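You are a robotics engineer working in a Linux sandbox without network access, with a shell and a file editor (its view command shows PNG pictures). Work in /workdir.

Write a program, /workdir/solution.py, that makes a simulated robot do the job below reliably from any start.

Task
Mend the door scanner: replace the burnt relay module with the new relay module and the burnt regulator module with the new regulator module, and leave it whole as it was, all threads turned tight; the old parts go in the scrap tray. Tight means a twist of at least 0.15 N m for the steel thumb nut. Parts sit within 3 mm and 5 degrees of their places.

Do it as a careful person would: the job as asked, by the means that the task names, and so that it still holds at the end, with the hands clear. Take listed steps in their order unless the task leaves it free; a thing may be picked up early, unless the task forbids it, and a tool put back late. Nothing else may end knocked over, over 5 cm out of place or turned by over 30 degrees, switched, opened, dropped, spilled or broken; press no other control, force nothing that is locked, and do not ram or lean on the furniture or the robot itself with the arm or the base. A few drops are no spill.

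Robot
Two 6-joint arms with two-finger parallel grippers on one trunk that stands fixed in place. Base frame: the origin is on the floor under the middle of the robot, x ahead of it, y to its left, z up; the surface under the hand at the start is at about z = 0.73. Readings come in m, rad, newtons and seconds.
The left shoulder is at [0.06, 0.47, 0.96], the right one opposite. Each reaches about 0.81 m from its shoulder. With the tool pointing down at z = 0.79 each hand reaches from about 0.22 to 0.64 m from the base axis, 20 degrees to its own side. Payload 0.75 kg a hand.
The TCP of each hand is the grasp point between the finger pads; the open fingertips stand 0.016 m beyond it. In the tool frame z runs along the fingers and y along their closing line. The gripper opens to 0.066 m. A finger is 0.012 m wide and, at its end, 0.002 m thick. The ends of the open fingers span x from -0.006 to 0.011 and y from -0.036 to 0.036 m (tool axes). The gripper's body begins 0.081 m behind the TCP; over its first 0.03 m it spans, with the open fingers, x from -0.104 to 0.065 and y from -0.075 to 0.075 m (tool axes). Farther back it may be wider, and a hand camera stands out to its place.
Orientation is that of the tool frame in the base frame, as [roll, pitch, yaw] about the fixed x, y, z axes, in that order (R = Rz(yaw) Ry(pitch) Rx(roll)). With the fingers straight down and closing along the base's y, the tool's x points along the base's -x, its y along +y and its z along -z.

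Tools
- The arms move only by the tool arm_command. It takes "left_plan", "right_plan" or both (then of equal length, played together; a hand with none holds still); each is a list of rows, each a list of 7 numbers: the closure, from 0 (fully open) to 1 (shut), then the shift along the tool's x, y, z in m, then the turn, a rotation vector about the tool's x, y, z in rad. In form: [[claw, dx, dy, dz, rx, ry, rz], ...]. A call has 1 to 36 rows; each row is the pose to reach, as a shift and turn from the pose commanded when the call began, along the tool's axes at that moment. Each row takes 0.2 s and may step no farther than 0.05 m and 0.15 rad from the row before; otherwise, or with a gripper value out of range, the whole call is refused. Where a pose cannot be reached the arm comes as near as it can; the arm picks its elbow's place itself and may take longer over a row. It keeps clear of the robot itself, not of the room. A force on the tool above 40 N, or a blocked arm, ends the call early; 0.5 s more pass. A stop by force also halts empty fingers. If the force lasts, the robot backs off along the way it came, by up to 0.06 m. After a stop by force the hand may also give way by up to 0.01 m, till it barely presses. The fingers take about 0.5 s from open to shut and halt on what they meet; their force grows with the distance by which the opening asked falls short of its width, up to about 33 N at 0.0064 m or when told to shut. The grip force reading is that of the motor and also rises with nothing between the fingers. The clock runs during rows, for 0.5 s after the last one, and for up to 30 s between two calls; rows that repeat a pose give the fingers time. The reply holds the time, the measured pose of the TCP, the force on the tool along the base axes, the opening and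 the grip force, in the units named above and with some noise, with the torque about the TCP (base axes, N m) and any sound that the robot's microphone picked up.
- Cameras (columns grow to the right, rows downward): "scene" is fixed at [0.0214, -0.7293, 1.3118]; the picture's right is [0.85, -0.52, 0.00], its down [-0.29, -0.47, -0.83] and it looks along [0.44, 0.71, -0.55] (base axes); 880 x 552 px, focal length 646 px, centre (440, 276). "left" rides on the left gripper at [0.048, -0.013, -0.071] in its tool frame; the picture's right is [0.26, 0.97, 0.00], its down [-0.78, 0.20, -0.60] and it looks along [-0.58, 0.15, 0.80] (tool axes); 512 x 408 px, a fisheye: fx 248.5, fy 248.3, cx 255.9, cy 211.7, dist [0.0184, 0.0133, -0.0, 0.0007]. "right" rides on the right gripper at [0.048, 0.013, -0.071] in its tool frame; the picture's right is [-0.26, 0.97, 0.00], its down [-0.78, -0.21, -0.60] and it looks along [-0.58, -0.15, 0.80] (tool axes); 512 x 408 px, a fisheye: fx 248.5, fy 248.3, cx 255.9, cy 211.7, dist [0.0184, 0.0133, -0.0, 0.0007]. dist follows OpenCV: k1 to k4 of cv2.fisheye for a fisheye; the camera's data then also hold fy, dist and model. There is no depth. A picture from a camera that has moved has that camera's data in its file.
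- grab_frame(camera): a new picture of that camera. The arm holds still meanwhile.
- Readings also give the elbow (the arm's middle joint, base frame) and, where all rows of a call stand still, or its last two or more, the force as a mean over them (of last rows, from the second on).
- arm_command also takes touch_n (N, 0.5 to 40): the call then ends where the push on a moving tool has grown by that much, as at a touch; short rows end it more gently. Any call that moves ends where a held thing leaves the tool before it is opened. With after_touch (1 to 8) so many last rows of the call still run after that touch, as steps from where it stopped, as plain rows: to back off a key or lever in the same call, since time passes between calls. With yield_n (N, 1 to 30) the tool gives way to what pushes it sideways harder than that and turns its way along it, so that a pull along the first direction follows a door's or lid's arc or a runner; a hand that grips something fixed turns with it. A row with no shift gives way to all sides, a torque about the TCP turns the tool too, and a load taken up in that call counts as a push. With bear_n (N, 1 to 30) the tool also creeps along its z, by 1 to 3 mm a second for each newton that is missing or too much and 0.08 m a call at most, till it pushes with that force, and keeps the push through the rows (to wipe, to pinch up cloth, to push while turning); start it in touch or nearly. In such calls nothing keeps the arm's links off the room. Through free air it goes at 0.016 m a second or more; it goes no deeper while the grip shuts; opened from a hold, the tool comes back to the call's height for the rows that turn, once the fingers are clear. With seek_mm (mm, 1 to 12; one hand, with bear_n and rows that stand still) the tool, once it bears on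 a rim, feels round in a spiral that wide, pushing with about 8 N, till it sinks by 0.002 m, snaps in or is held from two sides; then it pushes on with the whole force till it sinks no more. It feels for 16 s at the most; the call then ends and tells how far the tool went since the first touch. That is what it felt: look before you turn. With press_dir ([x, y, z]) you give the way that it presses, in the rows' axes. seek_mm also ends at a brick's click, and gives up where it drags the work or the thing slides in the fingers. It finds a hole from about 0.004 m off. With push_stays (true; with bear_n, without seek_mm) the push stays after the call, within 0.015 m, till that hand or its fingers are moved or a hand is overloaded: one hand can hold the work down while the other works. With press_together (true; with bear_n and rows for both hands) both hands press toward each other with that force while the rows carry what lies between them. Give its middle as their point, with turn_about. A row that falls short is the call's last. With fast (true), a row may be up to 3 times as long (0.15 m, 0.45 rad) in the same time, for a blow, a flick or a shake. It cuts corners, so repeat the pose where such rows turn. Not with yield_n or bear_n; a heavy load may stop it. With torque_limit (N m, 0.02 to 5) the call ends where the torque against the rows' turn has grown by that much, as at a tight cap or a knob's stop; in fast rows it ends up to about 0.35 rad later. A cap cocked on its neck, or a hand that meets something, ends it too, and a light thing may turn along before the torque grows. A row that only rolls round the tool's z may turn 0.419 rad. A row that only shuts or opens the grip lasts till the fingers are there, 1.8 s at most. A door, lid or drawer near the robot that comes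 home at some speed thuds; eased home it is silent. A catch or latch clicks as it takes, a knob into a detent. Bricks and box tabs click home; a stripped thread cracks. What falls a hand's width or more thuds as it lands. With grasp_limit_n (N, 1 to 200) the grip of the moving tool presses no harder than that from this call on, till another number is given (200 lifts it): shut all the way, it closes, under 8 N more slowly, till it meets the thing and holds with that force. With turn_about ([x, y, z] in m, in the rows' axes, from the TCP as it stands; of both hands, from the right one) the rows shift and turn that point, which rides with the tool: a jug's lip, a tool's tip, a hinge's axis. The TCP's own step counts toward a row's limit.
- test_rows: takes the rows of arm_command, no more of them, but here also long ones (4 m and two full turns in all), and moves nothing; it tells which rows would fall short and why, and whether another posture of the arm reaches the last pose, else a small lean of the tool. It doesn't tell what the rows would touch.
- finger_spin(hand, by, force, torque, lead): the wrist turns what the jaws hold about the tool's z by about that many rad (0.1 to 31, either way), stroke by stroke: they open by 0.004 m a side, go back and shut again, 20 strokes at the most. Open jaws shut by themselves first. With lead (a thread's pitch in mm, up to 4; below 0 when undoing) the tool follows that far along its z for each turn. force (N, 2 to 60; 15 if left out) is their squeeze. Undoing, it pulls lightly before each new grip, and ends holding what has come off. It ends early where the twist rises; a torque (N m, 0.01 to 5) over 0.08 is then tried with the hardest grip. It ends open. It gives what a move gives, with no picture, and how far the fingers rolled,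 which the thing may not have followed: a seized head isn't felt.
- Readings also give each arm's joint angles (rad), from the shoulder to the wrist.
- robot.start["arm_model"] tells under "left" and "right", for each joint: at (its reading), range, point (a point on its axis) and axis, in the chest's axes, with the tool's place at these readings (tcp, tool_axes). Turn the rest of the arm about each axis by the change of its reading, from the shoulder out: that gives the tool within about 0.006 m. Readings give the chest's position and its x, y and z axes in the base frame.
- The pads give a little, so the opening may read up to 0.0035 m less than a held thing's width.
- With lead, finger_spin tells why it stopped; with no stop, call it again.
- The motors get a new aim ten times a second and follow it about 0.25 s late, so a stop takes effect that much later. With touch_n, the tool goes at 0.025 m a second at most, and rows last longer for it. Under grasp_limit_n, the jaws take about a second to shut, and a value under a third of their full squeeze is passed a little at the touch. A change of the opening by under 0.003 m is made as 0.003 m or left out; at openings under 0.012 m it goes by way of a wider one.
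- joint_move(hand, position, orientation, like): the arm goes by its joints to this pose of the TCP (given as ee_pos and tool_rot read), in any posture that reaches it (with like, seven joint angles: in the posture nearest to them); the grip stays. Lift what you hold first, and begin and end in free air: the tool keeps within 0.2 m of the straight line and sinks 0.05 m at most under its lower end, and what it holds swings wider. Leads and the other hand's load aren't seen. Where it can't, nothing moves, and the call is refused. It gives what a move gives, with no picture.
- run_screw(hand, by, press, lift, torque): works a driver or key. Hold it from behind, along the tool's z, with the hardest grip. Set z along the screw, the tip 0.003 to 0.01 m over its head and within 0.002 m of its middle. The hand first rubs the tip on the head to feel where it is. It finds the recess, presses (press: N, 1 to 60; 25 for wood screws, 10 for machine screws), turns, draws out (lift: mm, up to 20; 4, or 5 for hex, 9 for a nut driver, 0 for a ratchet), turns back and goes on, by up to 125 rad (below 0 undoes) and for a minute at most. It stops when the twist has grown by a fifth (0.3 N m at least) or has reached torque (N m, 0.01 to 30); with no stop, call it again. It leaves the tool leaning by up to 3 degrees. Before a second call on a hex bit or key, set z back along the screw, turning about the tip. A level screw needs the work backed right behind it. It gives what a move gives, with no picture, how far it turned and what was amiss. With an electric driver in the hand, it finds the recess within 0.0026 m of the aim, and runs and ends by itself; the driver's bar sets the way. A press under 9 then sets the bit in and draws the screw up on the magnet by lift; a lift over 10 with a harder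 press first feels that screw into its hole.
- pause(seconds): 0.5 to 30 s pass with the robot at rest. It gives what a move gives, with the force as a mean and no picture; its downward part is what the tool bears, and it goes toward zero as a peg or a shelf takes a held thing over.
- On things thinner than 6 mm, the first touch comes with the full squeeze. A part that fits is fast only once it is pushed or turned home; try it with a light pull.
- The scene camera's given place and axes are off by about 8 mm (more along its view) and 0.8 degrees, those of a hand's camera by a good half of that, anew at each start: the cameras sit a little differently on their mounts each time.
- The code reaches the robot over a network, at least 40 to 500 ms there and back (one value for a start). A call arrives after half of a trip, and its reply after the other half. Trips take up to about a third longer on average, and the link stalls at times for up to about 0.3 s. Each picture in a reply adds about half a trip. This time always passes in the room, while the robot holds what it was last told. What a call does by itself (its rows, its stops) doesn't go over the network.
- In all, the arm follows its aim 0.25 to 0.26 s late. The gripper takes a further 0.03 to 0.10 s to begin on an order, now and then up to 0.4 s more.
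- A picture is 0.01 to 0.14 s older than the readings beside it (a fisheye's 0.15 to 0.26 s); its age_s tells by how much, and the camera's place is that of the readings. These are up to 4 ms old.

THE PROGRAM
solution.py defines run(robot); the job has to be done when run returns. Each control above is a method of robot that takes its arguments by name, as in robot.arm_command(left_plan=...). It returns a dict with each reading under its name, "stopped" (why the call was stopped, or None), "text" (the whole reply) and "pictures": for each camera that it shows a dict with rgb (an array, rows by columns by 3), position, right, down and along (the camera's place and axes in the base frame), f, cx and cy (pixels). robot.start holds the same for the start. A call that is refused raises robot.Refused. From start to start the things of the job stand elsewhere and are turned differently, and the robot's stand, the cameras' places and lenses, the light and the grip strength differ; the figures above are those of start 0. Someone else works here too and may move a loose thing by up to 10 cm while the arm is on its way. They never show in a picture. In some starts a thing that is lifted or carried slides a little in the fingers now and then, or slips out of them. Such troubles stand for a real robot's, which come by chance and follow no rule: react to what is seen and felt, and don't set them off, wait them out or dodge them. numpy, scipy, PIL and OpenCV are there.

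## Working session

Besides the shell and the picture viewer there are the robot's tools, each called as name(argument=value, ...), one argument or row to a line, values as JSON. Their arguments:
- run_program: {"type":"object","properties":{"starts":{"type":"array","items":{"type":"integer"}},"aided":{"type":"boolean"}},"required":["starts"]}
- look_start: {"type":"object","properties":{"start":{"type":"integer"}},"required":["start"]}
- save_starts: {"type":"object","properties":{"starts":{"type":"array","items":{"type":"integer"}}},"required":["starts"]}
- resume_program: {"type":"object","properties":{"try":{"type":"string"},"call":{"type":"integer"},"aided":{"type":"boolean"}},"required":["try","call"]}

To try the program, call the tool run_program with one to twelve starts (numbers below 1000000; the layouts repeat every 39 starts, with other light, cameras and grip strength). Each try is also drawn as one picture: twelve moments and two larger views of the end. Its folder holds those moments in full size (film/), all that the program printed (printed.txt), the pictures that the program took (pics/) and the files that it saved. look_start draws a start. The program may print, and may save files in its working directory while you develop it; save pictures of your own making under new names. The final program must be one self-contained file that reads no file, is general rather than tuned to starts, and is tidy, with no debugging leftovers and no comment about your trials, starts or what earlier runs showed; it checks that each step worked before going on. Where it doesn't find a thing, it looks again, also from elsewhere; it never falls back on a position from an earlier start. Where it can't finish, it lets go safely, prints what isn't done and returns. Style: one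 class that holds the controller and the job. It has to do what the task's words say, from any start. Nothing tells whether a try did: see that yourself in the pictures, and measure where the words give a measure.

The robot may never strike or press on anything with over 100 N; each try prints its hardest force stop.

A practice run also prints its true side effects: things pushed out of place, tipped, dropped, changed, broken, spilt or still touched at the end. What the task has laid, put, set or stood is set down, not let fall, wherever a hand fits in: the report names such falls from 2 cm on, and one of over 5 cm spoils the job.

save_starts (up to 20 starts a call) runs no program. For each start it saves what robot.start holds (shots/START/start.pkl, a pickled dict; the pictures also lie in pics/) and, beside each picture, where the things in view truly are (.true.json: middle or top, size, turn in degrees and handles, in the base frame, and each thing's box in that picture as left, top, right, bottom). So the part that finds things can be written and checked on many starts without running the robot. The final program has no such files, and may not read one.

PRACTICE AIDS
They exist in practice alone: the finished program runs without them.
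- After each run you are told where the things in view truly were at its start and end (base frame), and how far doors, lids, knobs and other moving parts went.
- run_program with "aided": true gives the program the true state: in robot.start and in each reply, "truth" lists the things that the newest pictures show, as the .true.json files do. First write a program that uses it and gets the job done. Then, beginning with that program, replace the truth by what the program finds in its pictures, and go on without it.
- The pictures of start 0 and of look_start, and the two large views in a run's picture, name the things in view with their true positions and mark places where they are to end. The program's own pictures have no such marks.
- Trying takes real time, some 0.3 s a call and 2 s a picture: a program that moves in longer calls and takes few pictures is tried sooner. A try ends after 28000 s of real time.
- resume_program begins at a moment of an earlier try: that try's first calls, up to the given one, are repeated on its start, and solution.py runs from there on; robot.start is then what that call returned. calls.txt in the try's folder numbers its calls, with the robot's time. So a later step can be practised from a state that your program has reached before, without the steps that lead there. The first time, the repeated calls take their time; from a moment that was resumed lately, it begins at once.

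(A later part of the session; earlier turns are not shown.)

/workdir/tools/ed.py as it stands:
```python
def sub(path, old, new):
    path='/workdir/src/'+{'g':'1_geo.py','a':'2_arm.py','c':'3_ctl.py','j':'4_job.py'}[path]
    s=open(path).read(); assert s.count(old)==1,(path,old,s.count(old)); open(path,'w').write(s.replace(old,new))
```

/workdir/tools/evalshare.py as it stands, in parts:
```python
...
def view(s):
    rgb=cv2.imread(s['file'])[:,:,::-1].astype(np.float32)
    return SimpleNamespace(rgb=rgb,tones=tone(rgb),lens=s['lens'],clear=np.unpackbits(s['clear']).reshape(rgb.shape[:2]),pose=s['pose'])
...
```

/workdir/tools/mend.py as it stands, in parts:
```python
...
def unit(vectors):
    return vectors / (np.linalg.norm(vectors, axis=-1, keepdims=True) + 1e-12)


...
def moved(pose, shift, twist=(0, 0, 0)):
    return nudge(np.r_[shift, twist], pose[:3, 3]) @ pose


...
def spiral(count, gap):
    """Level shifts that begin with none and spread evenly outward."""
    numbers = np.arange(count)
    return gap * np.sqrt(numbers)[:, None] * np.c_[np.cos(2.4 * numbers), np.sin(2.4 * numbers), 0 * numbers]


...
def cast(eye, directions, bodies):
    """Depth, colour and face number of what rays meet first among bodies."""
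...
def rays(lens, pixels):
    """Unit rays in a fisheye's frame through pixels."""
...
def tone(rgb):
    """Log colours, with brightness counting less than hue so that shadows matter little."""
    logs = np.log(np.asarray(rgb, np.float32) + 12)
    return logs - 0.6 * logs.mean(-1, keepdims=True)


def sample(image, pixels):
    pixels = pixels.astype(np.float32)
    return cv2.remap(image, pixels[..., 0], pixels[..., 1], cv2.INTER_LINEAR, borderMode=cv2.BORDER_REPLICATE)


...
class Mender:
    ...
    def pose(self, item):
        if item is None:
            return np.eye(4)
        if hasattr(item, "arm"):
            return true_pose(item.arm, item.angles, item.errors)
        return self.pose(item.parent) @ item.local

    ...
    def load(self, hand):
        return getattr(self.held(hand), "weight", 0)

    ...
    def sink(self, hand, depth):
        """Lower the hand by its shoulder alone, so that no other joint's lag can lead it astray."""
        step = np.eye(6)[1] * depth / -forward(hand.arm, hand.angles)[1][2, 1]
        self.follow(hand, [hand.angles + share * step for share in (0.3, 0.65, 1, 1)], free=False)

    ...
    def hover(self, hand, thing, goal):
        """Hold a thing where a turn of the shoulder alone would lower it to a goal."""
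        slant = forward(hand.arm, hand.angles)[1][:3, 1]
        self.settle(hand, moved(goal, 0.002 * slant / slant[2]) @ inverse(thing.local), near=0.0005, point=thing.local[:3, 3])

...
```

```bash
cd /workdir && sed -n 331,620p src/4_job.py; cat tools/reinsp.py
```

```text
        mouth = raised(seat, thing.mouth)
        ends = np.array([(0, -1, 0), (0, 1, 0)]) * 0.8 * thing.solids[0, 5]
        self.line_up(hand, thing, mouth)
        for aside in spiral(12, 0.0007):
            goal = moved(self.pose(self.scanner) @ mouth, aside)
            self.hover(hand, thing, goal)
            for depth in (0.0045, 0.008):
                self.sink(hand, self.pose(thing)[2, 3] - goal[2, 3] + depth)
                sunk = mouth[2, 3] - apply(self.review(hand, thing), ends)[:, 2]
                if sunk.min() > 0.002:
                    return
                if sunk.mean() < 0.001:
                    break
        raise RuntimeError(f"the {thing.name} doesn't go on")

    def wiggle_in(self, hand, thing):
        """Rub a held module lightly over its sockets till it sinks into them."""
        mouth = raised(thing.seat, thing.mouth)
        self.line_up(hand, thing, mouth)
        for _ in range(4):
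            goal = self.pose(self.scanner) @ mouth
            self.hover(hand, thing, goal)
            self.sink(hand, 0.005)
            for aside in spiral(9, 0.001):
                self.go(hand, moved(goal, aside - 0.003 * UP) @ inverse(thing.local), free=False, lift=-6)
                if self.pose(thing)[2, 3] < goal[2, 3] - 0.003:
                    break
            if self.review(hand, thing, 0.001)[2, 3] < mouth[2, 3] - 0.002:
                return
        raise RuntimeError(f"the {thing.name} doesn't go in")

    # The steps of the job

    def carry_scanner(self, place):
        if np.linalg.norm(difference(place, self.pose(self.scanner)) * [1, 1, 1, 0, 0, 0.1]) > 0.006:
            plan = self.plan(self.scanner, [(0, place)], self.hands, grasps_of(self.scanner.pinches, LEAN))
            if plan is None:
                raise RuntimeError("the scanner is out of reach")
            self.move(self.scanner, plan)

    def bring_scanner(self):
        if self.home is None:
            self.home = self.pose(self.scanner)
        self.carry_scanner(self.work_place)

    def return_scanner(self):
        self.carry_scanner(self.home)

    def on_nut(self, hand, nut, roll, rise=0.0):
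        return self.upright(hand, apply(self.pose(nut), NUT_GRASP[:3, 3] + rise * UP), roll)

    def grip_nut(self, hand, nut, roll, squeeze):
        """Take a new hold of a nut on its stud, with the wrist at this roll."""
        if hand.opening == 0:
            self.grip(hand, 0.036)
        self.go(hand, self.on_nut(hand, nut, roll))
        self.confirm(self.look(hand), nut)
        self.settle(hand, self.on_nut(hand, nut, roll), near=0.0008)
        self.grip(hand, 0, squeeze)
        if not -0.004 < hand.width - nut.pinches[0].width < 0.001:
            self.lose(nut)
            raise RuntimeError(f"the fingers missed the {nut.name}")

    def turn_nut(self, hand, nut, roll, **options):
        """Roll the wrist to this angle with the nut, following its thread."""
        start = hand.angles[5]
        reply = self.go(hand, self.on_nut(hand, nut, roll, (start - roll) * PITCH / (2 * np.pi)), free=False, **options)
        height = nut.local[2, 3] + (start - hand.angles[5]) * PITCH / (2 * np.pi)
        nut.local = raised(nut.seat, np.clip(height - nut.seat[2, 3], 0, THREAD))
        return reply

    def come_to_nut(self, hand, nut, roll):
        self.make_way_for(hand)
        hand.opening = 0.04
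        self.travel(hand, self.on_nut(hand, nut, roll, 0.03))
        self.confirm(self.look(hand), nut)
        self.settle(hand, self.on_nut(hand, nut, roll, 0.014), near=0.0015)

    def take_off_nut(self, nut):
        if nut.parent is None:
            return
        hand, places = self.hand_for(nut), self.free_places(nut)
        if not places:
            raise RuntimeError(f"no room on the board for the {nut.name}")
        place = self.upright(hand, min(places, key=first_of)[1][:3, 3], 0) @ frame(axes=DOWN)
        self.come_to_nut(hand, nut, ROLL)
        self.grip_nut(hand, nut, ROLL, FIRM)
        self.turn_nut(hand, nut, ROLL - 0.8, sweep=0.06)
        self.turn_nut(hand, nut, -ROLL)
        while nut.local[2, 3] < nut.seat[2, 3] + THREAD - 0.1 * PITCH:
            self.grip_nut(hand, nut, ROLL, LIGHT)
            self.turn_nut(hand, nut, -ROLL)
        self.grip_nut(hand, nut, ROLL, FIRM)
        self.turn_nut(hand, nut, 0)
        on_stud, gripped = nut.local, self.pose(hand)
        self.take(hand, nut, NUT_GRASP, place)
        self.go(hand, raised(gripped, 0.02), pace=0.004, free=False)
        if not self.scanner_is_down(hand):
            self.go(hand, gripped, pace=0.004, free=False)
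            self.attach(nut, self.scanner, raised(on_stud, -PITCH))
            raise RuntimeError(f"the {nut.name} is still on its thread")
        self.set_down(hand, nut, place)

    def take_off(self, thing):
        while thing.parent is not None:
            self.put_aside(thing)

    def leaning(self, hand, point):
        """A grasp across the scanner that leans to the hand's own side and so leaves room for the other hand."""
        return frame(point, turn(hand.side * np.pi / 2 * UP) @ turn((0, LEAN, 0)) @ DOWN)

    def hold_down(self, hand, y):
        """Press the back plate on the board with the fingertips, on both sides of its circuit board."""
        touch = self.leaning(hand, (0, y, 0.0083))
        self.make_way_for(hand)
        hand.opening = 0.057
        self.travel(hand, raised(self.pose(self.scanner) @ touch, 0.04))
        self.confirm(self.look(hand), self.scanner)
        self.settle(hand, raised(self.pose(self.scanner) @ touch, 0.004), near=0.001)
        for force in (0, 8, 16):
            self.go(hand, raised(self.pose(self.scanner) @ touch, -0.002), pace=0.003, free=False, lift=-force)

    def pull(self, hand, thing, goal):
        """Draw a module out of its sockets while the other hand holds the scanner down."""
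        holder, top = self.other_hand(hand), thing.pinches[0]
        self.hold_down(holder, thing.seat[1, 3] + 0.058 * holder.side)
        grasp = self.leaning(hand, top.pose[:3, 3] - 0.0027 * UP)
        self.pick(thing, SimpleNamespace(hand=hand, grasp=grasp, width=top.width, opening=top.width + 0.02))
        gripped = self.pose(hand)
        self.sounds = ""
        for force in range(0, 16, 2):
            self.go(hand, raised(gripped, 0.004), free=False, lift=force)
            if "pop" in self.sounds or self.pose(hand)[2, 3] > gripped[2, 3] + 0.006:
                break
        self.take(hand, thing, grasp, goal)
        self.go(hand, raised(gripped, 0.025), pace=0.008, free=False)
        if not self.scanner_is_down(hand):
            self.go(hand, gripped, pace=0.005, free=False)
            self.attach(thing, self.scanner, thing.seat)
            raise RuntimeError(f"the {thing.name} doesn't come out")

    def scrap(self, thing, offset):
        hand = self.hand_near(self.pose(self.tray)[:3, 3])
        if thing.parent is not self.tray:
            self.check_on(hand, self.tray)
        places = [self.pose(self.tray) @ standing((0, offset), yaw, 0.004) for yaw in np.arange(4) * np.pi / 2]
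        if thing.parent is self.scanner:
            self.pull(hand, thing, places[0])
            self.set_down(hand, thing, places[0])
            self.make_way_for(hand)
        elif thing.parent is None:
            self.move(thing, self.plan_or_shift(thing, places, self.hands, grasps_of(thing.pinches, np.pi)))
        if thing.parent is not self.tray:
            raise RuntimeError(f"the {thing.name} isn't in the tray")

    def fetch_for_seat(self, thing, hands, grasps, yaws=(0,)):
        """Take up a part with a hand that can seat it, after a look at the scanner, which the part may then hide."""
        seat = self.pose(self.scanner) @ thing.seat
        plan = self.plan_or_shift(thing, [moved(seat, np.zeros(3), yaw * UP) for yaw in yaws], hands, grasps)
        self.check_on(plan.hand, self.scanner)
        self.fetch(thing, plan)
        return plan.hand

    def plug_in(self, thing):
        hand = self.fetch_for_seat(thing, self.hands, grasps_of(thing.pinches[:1], LEAN))
        self.sounds = ""
        self.wiggle_in(hand, thing)
        goal = self.pose(self.scanner) @ thing.seat @ inverse(thing.local)
        for force in range(8, 30, 4):
            snapped = "snap" in self.sounds
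            self.go(hand, raised(goal, -0.001), free=False, lift=-force)
            if snapped:
                break
        self.go(hand, goal, free=False)
        if "snap" not in self.sounds:
            raise RuntimeError(f"the {thing.name} didn't snap in")
        self.release(hand, thing, self.scanner, thing.seat)

    def put_on(self, thing):
        hand = self.fetch_for_seat(thing, self.hands, grasps_of(thing.pinches[:1], LEAN))
        self.slip_on(hand, thing, thing.seat)
        self.go(hand, raised(self.pose(self.scanner) @ thing.seat, -0.001) @ inverse(thing.local), pace=0.005, free=False)
        if self.review(hand, thing)[2, 3] > thing.seat[2, 3] + 0.003:
            raise RuntimeError(f"the {thing.name} sticks on the studs")
        self.release(hand, thing, self.scanner, thing.seat)

    def start_nut(self, hand, nut):
        """Bring a nut from the board, feel it onto its stud and give it its first turn."""
        self.attach(nut, None, standing(self.pose(nut)[:3, 3], 0, self.pose(nut)[2, 3]), 0.001 * (FLAT + np.eye(6)[2]))
        self.fetch_for_seat(nut, [hand], grasps_of(nut.pinches, 0), yaws=(0, 2, 4))
        stud = (self.pose(self.scanner) @ nut.seat)[:3, 3]
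        self.slip_on(hand, nut, inverse(self.pose(self.scanner)) @ frame(stud, (self.upright(hand, stud, -ROLL) @ nut.local)[:3, :3]))
        self.attach(nut, self.scanner, raised(nut.seat, THREAD))
        self.go(hand, self.on_nut(hand, nut, -ROLL, -0.001), free=False)
        self.turn_nut(hand, nut, ROLL, lift=-2)

    def screw_on(self, nut):
        hand = self.hand_for(nut)
        if nut.parent is None:
            self.start_nut(hand, nut)
        else:
            self.come_to_nut(hand, nut, -ROLL)
        while nut.local[2, 3] > nut.seat[2, 3] + 1.1 * PITCH:
            self.grip_nut(hand, nut, -ROLL, LIGHT)
            self.turn_nut(hand, nut, ROLL)
        self.tighten(hand, nut)
        self.grip(hand, 0.04)
        self.go(hand, raised(self.pose(hand), 0.03))

    def tighten(self, hand, nut):
        """Turn a nut slowly till it bears, and on in small steps till the twist is well over tight, friction apart."""
        for _ in range(4):
            self.grip_nut(hand, nut, -ROLL, FIRM)
            if self.turn_nut(hand, nut, ROLL, sweep=0.12, torque_limit=0.12)["stopped"]:
                break
        self.grip_nut(hand, nut, -1, FIRM)
        self.turn_nut(hand, nut, hand.angles[5], lift=-3)
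        twists = []
        for _ in range(24):
            self.send(hand, [hand.command @ frame(axes=turn(0.025 * UP))] * 2)
            twists.append(hand.torque[2])
            if sum(twists[-3:]) / 3 > 2 * TIGHT or sum(twists[-8:]) / 8 > 1.5 * TIGHT:
                return
        raise RuntimeError(f"the {nut.name} doesn't get tight")

    def steps(self):
        things = self.things
        nuts = [things["left nut"], things["right nut"]]
        yield "find the scanner and the tray", self.survey
        yield "bring the scanner within reach", self.bring_scanner
        for hand in self.hands:
            yield f"calibrate the {hand.name} arm", self.calibrate, hand
        for nut in nuts:
            yield f"take off the {nut.name}", self.take_off_nut, nut
        for name in STACK:
            yield f"take off the {name}", self.take_off, things[name]
        for name, offset in (("relay", 0.033), ("regulator", -0.033)):
            yield f"put the burnt {name} in the tray", self.scrap, things[f"burnt {name}"], offset
            yield f"plug in the new {name}", self.plug_in, things[f"new {name}"]
        for name in reversed(STACK):
            yield f"put the {name} back", self.put_on, things[name]
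        for nut in nuts:
            yield f"screw the {nut.name} tight", self.screw_on, nut
        yield "put the scanner back in its place", self.return_scanner

    def free_hands(self):
        """Set down what the hands hold and take them out of the way."""
        for hand in sorted((each for each in self.hands if not each.resting), key=lambda each: each.opening):
            thing, refuge, hand.refuge = self.held(hand), hand.refuge, None
            if thing and hand.width > EMPTY and refuge is not None:
                self.set_down(hand, thing, refuge)
            elif thing:
                self.lose(thing)
            self.grip(hand, hand.opening or hand.width + 0.018)
            self.go(hand, backed(self.pose(hand), 0.02), pace=0.01)
        for hand in self.hands:
            self.rest(hand)
            self.reset_command(hand)

    def attempt(self, step, *arguments):
        """Do a step, with all things in order first; after trouble, free the hands and begin it again."""
        for self.setbacks in range(8):
            try:
                if self.setbacks:
                    self.free_hands()
                if self.work_place is not None and step != self.free_hands:
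                    self.patrol()
                    self.tidy()
                step(*arguments)
                return True
            except (RuntimeError, self.robot.Refused) as trouble:
                print(f"Trouble: {trouble}")
        return False

    def mend(self):
        steps = list(self.steps())
        while steps and self.attempt(*steps[0][1:]):
            steps.pop(0)
        self.attempt(self.free_hands)
        print("Not done: " + "; ".join(step[0] for step in steps) if steps else "The scanner is mended.")


def run(robot):
    Mender(robot).mend()
"""re-run logged inspections offline, keep every trial's measures"""
from rp import *
import re
def corr(view,bodies,others):
    corners = pixels_of(view, np.array(list(product(*zip(*bounds(bodies))))))
    pixels = np.array(list(product(*np.linspace(corners.min(0), corners.max(0), 30).T)))
    pixels = pixels[sample(view.clear, pixels[None])[0] > 0]
    if len(pixels) < 200: return 0,0,0
    d=rays(view.lens, pixels) @ view.pose[:3, :3].T
    e,w,s=(unit((t - t.mean(0)).ravel()) for t in (tone(cast(view.pose[:3,3],d,bodies+others)[1]),tone(cast(view.pose[:3,3],d,others)[1]).astype(float), sample(view.tones, pixels[None])[0]))
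    return e@s, w@s, e@w
jobs=[]
for d in sorted(glob.glob('/workdir/runs/03[5-8]*')+glob.glob('/workdir/runs/04[013]*')):
    L=open(d+'/trace.txt').read().split('\n'); k=collections.Counter() if 0 else {}
    for i,l in enumerate(L):
        m=re.search(r'#(\d+) +inspect (.*) \(([-\d.]+),([-\d.]+),',l)
        if m:
            e=next((x for x in L[i:] if 'inspected' in x),None); lo=[x for x in L[i+1:i+12] if 'look_over' in x][:2]
            if not e or len(lo)<2: continue
            n1,n2=int(lo[1][1:].split()[0]),int(e[1:].split()[0]); ok='True' in e
            key=(m[2],ok); k[key]=k.get(key,0)+1
            if k[key]<=(9 if ok else 4): jobs.append((os.path.basename(d),m[2],n1,n2,[float(x) for x in re.search(r'\[(.*)\]',lo[0])[1].split()],ok))
part=int(sys.argv[1]); print(len(jobs)); out=[]; R=None
for rn,name,n1,n2,place,ok in jobs[part::2]:
    if R is None or not R.dir.endswith(rn): R=Run(rn)
    if n1 not in R.snaps or n2 not in R.snaps: continue
    M,v2=R.at(n2,Mender); M.see_fingers(v2); _,v1=R.at(n1,Mender); v1.hand=v2.hand; v1.pose=camera_at(v1,v1.hand.errors)
    t=M.things[name]; views=[v1,v2]; before=M.beliefs(); trials=[]
    truth=[x for n in (n1,n2) for x in R.log[n][2].get('truth',[]) if TRUE[name] in x['name'] and 'centre' in x]
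    if name.endswith('nut'):
        o=M.things['left nut' if name=='right nut' else 'right nut']; truth=[x for x in truth if o.lost or np.linalg.norm(middle_of(M.bodies(o))-x['centre'])>0.012]
    for view,other in (views,views[::-1]):
        for _,g in M.guesses(view,t,np.array(place)*1e-3,0.015,RESTS)[:4]:
            M.attach(t,None,g,ANYHOW); sc=[M.see(view,t,0.2,np.eye(4)),M.see(other,t,0.2)]
            c=apply(M.pose(t),np.mean(bounds([(t.solids,np.eye(4))]),0)); tr=min(truth,key=lambda x:np.linalg.norm(c-x['centre']),default=None)
            trials.append(dict(share=sc,corr=[corr(v,M.bodies(t),M.others(t)) for v in views],misfit=M.misfit(t,M.pose(t)),pose=M.pose(t),err=np.linalg.norm(c-tr['centre']) if tr else 1,dt=abs(np.degrees(tilt_of(M.pose(t)))-tr['tilt']) if tr else 99))
            M.believe(*before)
    out.append((rn,name,n2,ok,trials)); pickle.dump(out,open(f'/tmp/insp{part}.pkl','wb'))
```

```bash
cd /workdir && cat > tools/ana_insp.py <<'EOF'
import pickle,numpy as np,glob
D=[]
for f in sorted(glob.glob('/tmp/insp[01].pkl')):
    try: D+=pickle.load(open(f,'rb'))
    except Exception as e: print(f,e)
print(len(D))
def part(c):
    es,ws,ew=c
    return (es-ws*ew)/np.sqrt(max((1-ws**2)*(1-ew**2),1e-6))
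for rn,name,n2,ok,T in D:
    if not T: print(rn,name,n2,ok,'none'); continue
    def s0(t): return np.average(t['share']+[c[0] for c in t['corr']],weights=(2,2,1,1))-10*t['misfit']
    def s1(t): return np.average(t['share']+[part(c) for c in t['corr']],weights=(2,2,1,1))-10*t['misfit']
    a,b=max(T,key=s0),max(T,key=s1)
    print(f"{rn[:12]:12} {name:15} {n2:5} {ok!s:5} s0 {s0(a):5.2f} err {a['err']*1e3:5.0f} dt {a['dt']:3.0f} | s1 {s1(b):5.2f} err {b['err']*1e3:5.0f} dt {b['dt']:3.0f} share {np.round(b['share'],2)} es {np.round([c[0] for c in b['corr']],2)} part {np.round([part(c) for c in b['corr']],2)} mis {b['misfit']*1e3:.1f}")
EOF
./py tools/ana_insp.py
```

```text
85
035_start0   new relay          34 True  s0  0.83 err     3 dt   0 | s1  0.83 err     3 dt   0 share [0.97 0.79] es [0.84 0.75] part [0.84 0.75] mis 2.3
035_start0   new regulator      49 True  s0  0.83 err     5 dt   0 | s1  0.83 err     5 dt   0 share [0.93 0.91] es [0.73 0.69] part [0.73 0.69] mis 1.8
035_start0   left nut          255 True  s0  0.71 err     5 dt   1 | s1  0.71 err     5 dt   1 share [0.82 0.74] es [0.61 0.62] part [0.61 0.62] mis 1.5
035_start24  new regulator      37 False s0  0.29 err   213 dt  21 | s1  0.11 err   207 dt  86 share [0.24 0.  ] es [0.54 0.56] part [0.05 0.13] mis 0.0
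035_start25  new relay          33 True  s0  0.78 err     6 dt   1 | s1  0.78 err     6 dt   1 share [0.77 0.87] es [0.74 0.7 ] part [0.74 0.7 ] mis 0.2
035_start25  cover             280 True  s0  0.72 err     4 dt   4 | s1  0.71 err     4 dt   4 share [0.9  0.48] es [0.73 0.79] part [0.72 0.79] mis 0.0
035_start28  new regulator      39 True  s0  0.87 err     3 dt   0 | s1  0.87 err     3 dt   0 share [0.92 0.97] es [0.82 0.73] part [0.82 0.73] mis 1.8
035_start28  coil board        334 True  s0  0.70 err     2 dt   0 | s1  0.70 err     2 dt   0 share [0.82 0.74] es [0.64 0.5 ] part [0.64 0.5 ] mis 0.6
035_start28  cover             354 True  s0  0.88 err     4 dt   1 | s1  0.88 err     4 dt   1 share [0.97 0.95] es [0.76 0.73] part [0.76 0.73] mis 0.5
035_start28  coil board        671 True  s0  0.83 err     3 dt   1 | s1  0.80 err     3 dt   1 share [0.83 0.86] es [0.88 0.81] part [0.86 0.64] mis 1.0
035_start28  cover            8095 True  s0  0.88 err     8 dt   0 | s1  0.88 err     8 dt   0 share [0.98 0.98] es [0.64 0.74] part [0.64 0.74] mis 0.3
035_start31  new regulator      44 True  s0  0.89 err     6 dt   0 | s1  0.89 err     6 dt   0 share [0.91 0.97] es [0.8  0.83] part [0.8  0.83] mis 1.3
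035_start31  cover             490 True  s0  0.89 err     5 dt   1 | s1  0.89 err     5 dt   1 share [0.95 0.96] es [0.81 0.75] part [0.81 0.75] mis 0.6
035_start7   new regulator      39 True  s0  0.89 err     4 dt   1 | s1  0.89 err     4 dt   1 share [0.95 0.99] es [0.76 0.78] part [0.76 0.78] mis 1.4
035_start7   left nut          916 True  s0  0.71 err     4 dt   1 | s1  0.71 err     4 dt   1 share [0.78 0.77] es [0.54 0.62] part [0.54 0.62] mis 0.0
036_start28  coil board        676 True  s0  0.70 err     1 dt   1 | s1  0.64 err     1 dt   1 share [0.59 0.79] es [0.78 0.77] part [0.58 0.6 ] mis 1.5
036_start28  cover             884 True  s0  0.89 err     5 dt   0 | s1  0.89 err     5 dt   0 share [0.99 0.96] es [0.75 0.74] part [0.75 0.74] mis 0.6
037_start40  new regulator      38 True  s0  0.89 err     5 dt   1 | s1  0.89 err     5 dt   1 share [0.98 0.94] es [0.77 0.78] part [0.77 0.78] mis 0.5
037_start40  cover             358 True  s0  0.88 err     7 dt   0 | s1  0.88 err     7 dt   0 share [0.94 0.94] es [0.74 0.79] part [0.74 0.79] mis 0.2
037_start41  new regulator      40 True  s0  0.88 err     2 dt   0 | s1  0.88 err     2 dt   0 share [0.98 0.91] es [0.8  0.71] part [0.8  0.71] mis 0.1
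037_start41  new relay          57 False s0  0.40 err   439 dt 101 | s1  0.25 err   439 dt 101 share [0.34 0.21] es [0.54 0.79] part [0.06 0.36] mis 0.0
037_start41  cover             649 True  s0  0.90 err     3 dt   0 | s1  0.90 err     3 dt   0 share [1.   0.95] es [0.78 0.75] part [0.78 0.75] mis 0.2
037_start42  new relay          33 True  s0  0.91 err     1 dt   0 | s1  0.91 err     1 dt   0 share [0.95 0.97] es [0.84 0.83] part [0.84 0.83] mis 1.0
037_start42  new regulator      45 True  s0  0.25 err   584 dt  95 | s1  0.05 err   545 dt  95 share [0 0] es [0.76 0.79] part [0.25 0.15] mis 1.5
037_start43  new regulator      47 True  s0  0.74 err     7 dt   0 | s1  0.74 err     7 dt   0 share [0.8  0.89] es [0.69 0.53] part [0.69 0.53] mis 2.9
037_start43  right nut         831 True  s0  0.78 err     3 dt   0 | s1  0.78 err     3 dt   0 share [0.96 0.81] es [0.58 0.55] part [0.58 0.55] mis 0.1
037_start44  new regulator      41 True  s0  0.82 err     5 dt   0 | s1  0.82 err     5 dt   0 share [0.91 0.92] es [0.76 0.69] part [0.76 0.69] mis 3.2
037_start44  cover             331 True  s0  0.88 err     2 dt   0 | s1  0.88 err     2 dt   0 share [0.97 0.96] es [0.73 0.72] part [0.73 0.72] mis 0.1
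037_start45  new regulator      41 True  s0  0.86 err     4 dt   1 | s1  0.86 err     4 dt   1 share [0.94 0.93] es [0.69 0.8 ] part [0.69 0.8 ] mis 1.2
037_start46  new regulator      38 True  s0  0.87 err     4 dt   1 | s1  0.87 err     4 dt   1 share [0.96 0.94] es [0.75 0.78] part [0.75 0.78] mis 1.7
037_start47  new regulator      41 True  s0  0.87 err     6 dt   1 | s1  0.87 err     6 dt   1 share [0.96 0.95] es [0.79 0.74] part [0.79 0.74] mis 2.4
037_start47  cover             349 True  s0  0.89 err     3 dt   0 | s1  0.89 err     3 dt   0 share [0.92 0.97] es [0.8  0.79] part [0.8  0.79] mis 0.2
037_start47  clamp             432 True  s0  0.82 err     8 dt   3 | s1  0.82 err     8 dt   3 share [0.81 0.86] es [0.82 0.84] part [0.82 0.84] mis 1.4
037_start48  new relay          36 True  s0  0.88 err     6 dt   0 | s1  0.88 err     6 dt   0 share [0.95 0.88] es [0.83 0.83] part [0.83 0.83] mis 1.2
037_start48  clamp             361 True  s0  0.89 err     2 dt   2 | s1  0.89 err     2 dt   2 share [0.92 0.91] es [0.83 0.85] part [0.83 0.85] mis 0.4
037_start48  clamp             506 True  s0  0.86 err     2 dt   2 | s1  0.86 err     2 dt   2 share [0.93 0.82] es [0.83 0.85] part [0.83 0.85] mis 0.6
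037_start49  new relay          36 True  s0  0.87 err     2 dt   0 | s1  0.87 err     2 dt   0 share [0.95 0.93] es [0.78 0.8 ] part [0.78 0.8 ] mis 1.5
037_start50  new relay          33 True  s0  0.90 err     6 dt   0 | s1  0.90 err     6 dt   0 share [0.95 0.94] es [0.85 0.78] part [0.85 0.78] mis 0.4
037_start51  new relay          39 True  s0  0.85 err     4 dt   0 | s1  0.85 err     4 dt   0 share [0.93 0.88] es [0.81 0.74] part [0.81 0.74] mis 1.1
037_start51  cover             389 True  s0  0.88 err     2 dt   1 | s1  0.88 err     2 dt   1 share [0.94 0.97] es [0.76 0.74] part [0.76 0.74] mis 0.4
038_start42  new regulator      59 False s0  0.24 err   550 dt  94 | s1  0.04 err   550 dt  94 share [0 0] es [0.78 0.79] part [0.16 0.18] mis 1.9
038_start42  burnt regulator   506 True  s0  0.68 err     1 dt   0 | s1  0.68 err     1 dt   0 share [0.73 0.71] es [0.6  0.61] part [0.6  0.61] mis 0.4
038_start42  cover             699 False s0  0.65 err     1 dt   0 | s1  0.64 err     1 dt   0 share [0.88 0.76] es [0.39 0.26] part [0.39 0.2 ] mis 0.2
038_start42  cover             782 False s0  0.67 err     2 dt   0 | s1  0.65 err     2 dt   0 share [0.88 0.79] es [0.41 0.27] part [0.39 0.21] mis 0.1
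035_start0   new regulator      38 False s0  0.31 err   130 dt  26 | s1  0.13 err   130 dt  26 share [0.39 0.  ] es [0.63 0.57] part [0.03 0.13] mis 2.3
035_start0   left nut          210 True  s0  0.68 err     5 dt   0 | s1  0.67 err     5 dt   0 share [0.84 0.73] es [0.42 0.52] part [0.4  0.49] mis 0.2
035_start24  new relay          33 True  s0  0.86 err     2 dt   0 | s1  0.86 err     2 dt   0 share [0.82 0.96] es [0.84 0.81] part [0.84 0.81] mis 0.7
035_start24  new regulator      48 True  s0  0.71 err     1 dt   0 | s1  0.71 err     1 dt   0 share [0.71 0.85] es [0.62 0.49] part [0.62 0.49] mis 0.1
035_start25  new regulator      38 True  s0  0.84 err     5 dt   0 | s1  0.84 err     5 dt   0 share [0.86 0.89] es [0.82 0.77] part [0.82 0.77] mis 0.8
035_start28  new relay          33 True  s0  0.79 err     1 dt   0 | s1  0.79 err     1 dt   0 share [0.74 0.9 ] es [0.78 0.76] part [0.78 0.76] mis 0.9
035_start28  cover             303 True  s0  0.89 err     4 dt   0 | s1  0.89 err     4 dt   0 share [0.96 0.99] es [0.76 0.74] part [0.76 0.74] mis 0.3
035_start28  cover             343 True  s0  0.88 err     5 dt   0 | s1  0.88 err     5 dt   0 share [0.97 0.94] es [0.72 0.74] part [0.72 0.74] mis 0.1
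035_start28  new regulator     428 True  s0  0.62 err     3 dt   1 | s1  0.62 err     3 dt   1 share [0.76 0.57] es [0.59 0.5 ] part [0.59 0.5 ] mis 0.4
035_start28  cover            4776 True  s0  0.86 err     6 dt   0 | s1  0.87 err     6 dt   0 share [0.97 1.  ] es [0.56 0.7 ] part [0.57 0.7 ] mis 0.4
035_start31  new relay          40 True  s0  0.88 err     7 dt   1 | s1  0.88 err     7 dt   1 share [0.97 0.91] es [0.81 0.76] part [0.81 0.76] mis 0.8
035_start31  cover             393 True  s0  0.89 err     5 dt   1 | s1  0.89 err     5 dt   1 share [0.98 0.95] es [0.81 0.72] part [0.81 0.72] mis 0.5
035_start7   new relay          34 True  s0  0.86 err     2 dt   0 | s1  0.86 err     2 dt   0 share [0.89 0.93] es [0.79 0.8 ] part [0.79 0.8 ] mis 1.0
035_start7   coil board        741 True  s0  0.60 err     2 dt   1 | s1  0.61 err     2 dt   1 share [0.72 0.57] es [0.48 0.55] part [0.49 0.57] mis 0.0
035_start7   left nut          945 True  s0  0.67 err     4 dt   1 | s1  0.67 err     4 dt   1 share [0.9  0.87] es [0.19 0.29] part [0.19 0.29] mis 0.3
036_start28  cover             752 True  s0  0.89 err     5 dt   0 | s1  0.89 err     5 dt   0 share [0.95 0.97] es [0.76 0.73] part [0.76 0.73] mis 0.3
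037_start40  new relay          33 True  s0  0.85 err     1 dt   0 | s1  0.85 err     1 dt   0 share [0.93 0.86] es [0.79 0.79] part [0.79 0.79] mis 0.9
037_start40  cover             323 True  s0  0.88 err     7 dt   0 | s1  0.88 err     7 dt   0 share [0.95 0.93] es [0.71 0.79] part [0.71 0.79] mis 0.1
037_start40  cover             391 True  s0  0.87 err     7 dt   0 | s1  0.87 err     7 dt   0 share [0.93 0.93] es [0.73 0.8 ] part [0.73 0.8 ] mis 0.2
037_start41  new relay          47 False s0  0.29 err   432 dt  94 | s1  0.06 err   400 dt  94 share [0.24 0.  ] es [0.67 0.8 ] part [0.04 0.14] mis 5.0
037_start41  new relay          64 True  s0  0.85 err     5 dt   0 | s1  0.85 err     5 dt   0 share [0.88 0.94] es [0.77 0.73] part [0.77 0.73] mis 0.4
037_start41  left nut          704 True  s0  0.78 err     5 dt   0 | s1  0.78 err     5 dt   0 share [0.85 0.82] es [0.73 0.61] part [0.73 0.61] mis 0.1
037_start42  new regulator      37 False s0  0.36 err   214 dt  30 | s1  0.17 err   214 dt  30 share [0.4  0.22] es [0.65 0.6 ] part [0.07 0.04] mis 6.0
037_start43  new relay          36 True  s0  0.88 err     4 dt   0 | s1  0.88 err     4 dt   0 share [0.96 0.93] es [0.77 0.82] part [0.77 0.82] mis 1.6
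037_start43  cover             540 True  s0  0.90 err     4 dt   0 | s1  0.90 err     4 dt   0 share [0.95 0.96] es [0.77 0.8 ] part [0.77 0.8 ] mis 0.4
037_start44  new relay          36 True  s0  0.86 err     5 dt   0 | s1  0.86 err     5 dt   0 share [0.92 0.94] es [0.81 0.83] part [0.81 0.83] mis 2.8
037_start44  cover             295 True  s0  0.89 err     2 dt   0 | s1  0.89 err     2 dt   0 share [0.98 0.96] es [0.75 0.72] part [0.75 0.72] mis 0.2
037_start45  new relay          36 True  s0  0.92 err     2 dt   1 | s1  0.92 err     2 dt   1 share [0.98 0.94] es [0.83 0.89] part [0.83 0.89] mis 0.5
037_start46  new relay          33 True  s0  0.88 err     2 dt   0 | s1  0.88 err     2 dt   0 share [0.94 0.93] es [0.78 0.85] part [0.78 0.85] mis 1.2
037_start47  new relay          36 True  s0  0.87 err     2 dt   0 | s1  0.87 err     2 dt   0 share [0.86 0.97] es [0.79 0.86] part [0.79 0.86] mis 1.5
037_start47  cover             310 True  s0  0.90 err     3 dt   0 | s1  0.90 err     3 dt   0 share [0.93 0.98] es [0.8 0.8] part [0.8 0.8] mis 0.2
037_start47  cover             385 True  s0  0.89 err     3 dt   0 | s1  0.89 err     3 dt   0 share [0.94 0.95] es [0.8 0.8] part [0.8 0.8] mis 0.4
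037_start47  clamp             512 True  s0  0.80 err     7 dt   1 | s1  0.80 err     7 dt   1 share [0.84 0.77] es [0.82 0.85] part [0.82 0.85] mis 1.4
037_start48  new regulator      46 True  s0  0.81 err     9 dt   1 | s1  0.81 err     9 dt   1 share [0.92 0.88] es [0.66 0.68] part [0.66 0.68] mis 1.2
037_start48  clamp             457 True  s0  0.85 err     3 dt   2 | s1  0.85 err     3 dt   2 share [0.87 0.85] es [0.83 0.85] part [0.83 0.85] mis 0.6
037_start48  left nut          679 True  s0  0.81 err     7 dt   1 | s1  0.81 err     7 dt   1 share [0.84 0.86] es [0.71 0.75] part [0.71 0.75] mis 0.0
037_start49  new regulator      47 True  s0  0.82 err     5 dt   0 | s1  0.82 err     5 dt   0 share [0.94 0.89] es [0.65 0.65] part [0.65 0.65] mis 0.6
037_start50  new regulator      38 True  s0  0.90 err     5 dt   1 | s1  0.90 err     5 dt   1 share [0.9  0.97] es [0.84 0.87] part [0.84 0.87] mis 0.5
037_start51  new regulator      43 True  s0  0.88 err     5 dt   0 | s1  0.88 err     5 dt   0 share [0.97 0.88] es [0.8  0.86] part [0.8  0.86] mis 1.4
038_start42  new relay          33 True  s0  0.91 err     1 dt   0 | s1  0.91 err     1 dt   0 share [0.97 0.95] es [0.84 0.83] part [0.84 0.83] mis 1.0
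038_start42  new regulator      75 True  s0  0.82 err     1 dt   1 | s1  0.82 err     1 dt   1 share [0.91 0.92] es [0.68 0.64] part [0.68 0.64] mis 1.0
```

```bash
cd /workdir && pkill -f reinsp.py; cat > /tmp/e.py <<'EOF'
from ed import sub
sub('g','''    """The correlation between the picture's colours and those expected of bodies and what lies round them."""''',
'''    """The correlation between the picture's colours and those expected of bodies, in what the others don't explain."""''')
sub('g','''    colours = cast(view.pose[:3, 3], rays(view.lens, pixels) @ view.pose[:3, :3].T, bodies + others)[1]
    expected, seen = (unit((tones - tones.mean(0)).ravel()) for tones in (tone(colours), sample(view.tones, pixels[None])[0]))
    return expected @ seen
''','''    directions = rays(view.lens, pixels) @ view.pose[:3, :3].T
    tones = [tone(cast(view.pose[:3, 3], directions, each)[1]) for each in (others, bodies + others)]
    without, expected, seen = (unit((each - each.mean(0)).ravel()) for each in (*tones, sample(view.tones, pixels[None])[0]))
    return unit(expected - (expected @ without) * without) @ unit(seen - (seen @ without) * without)
''')
sub('j','''        for _ in range(4):
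            goal = self.pose(self.scanner) @ mouth
            self.hover(hand, thing, goal)
            self.sink(hand, 0.005)
            for aside in spiral(9, 0.001):
''','''        for shift in spiral(6, 0.001):
            goal = moved(self.pose(self.scanner) @ mouth, shift)
            self.hover(hand, thing, goal)
            self.sink(hand, 0.005)
            for aside in spiral(10, 0.0012):
''')
EOF
./py /tmp/e.py; cat dev.sh build.sh; cat tools/make_run.py; cat tools/devm.py 2>/dev/null | head -150; ls tools
```

```text
#!/bin/sh
# usage: dev.sh "args for make_run"
cd /workdir; ./build.sh
cat > solution.py <<X
import sys; sys.path.insert(0,'/workdir/tools')
from devrun import *
run=make_run($1)
X
#!/bin/sh
cd /workdir; cat src/1_geo.py src/2_arm.py src/3_ctl.py src/4_job.py > tools/mend.py
if [ "$1" = final ]; then cp tools/mend.py solution.py; fi
__pycache__
ana_insp.py
bench.py
col.py
ctl.py
dbg.py
dev.py
devrun.py
dims.py
ed.py
evalshare.py
ex.py
exp1.py
exp2.py
fingerba.py
geo.py
insp.py
jl.py
kin.py
lagan.py
mend.py
mkset.py
mkset2.py
mont.py
parts.py
plan28.py
plantest.py
refine.py
reinsp.py
rep.py
rp.py
set1.pkl
set2.pkl
slides.py
stats.py
stiff.py
summ.py
t1.py
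t2.py
t3.py
t4.py
tfind.py
tfind2.py
tq.py
tr.py
truths.py
vis.py
who.pycat: tools/make_run.py: No such file or directory
```

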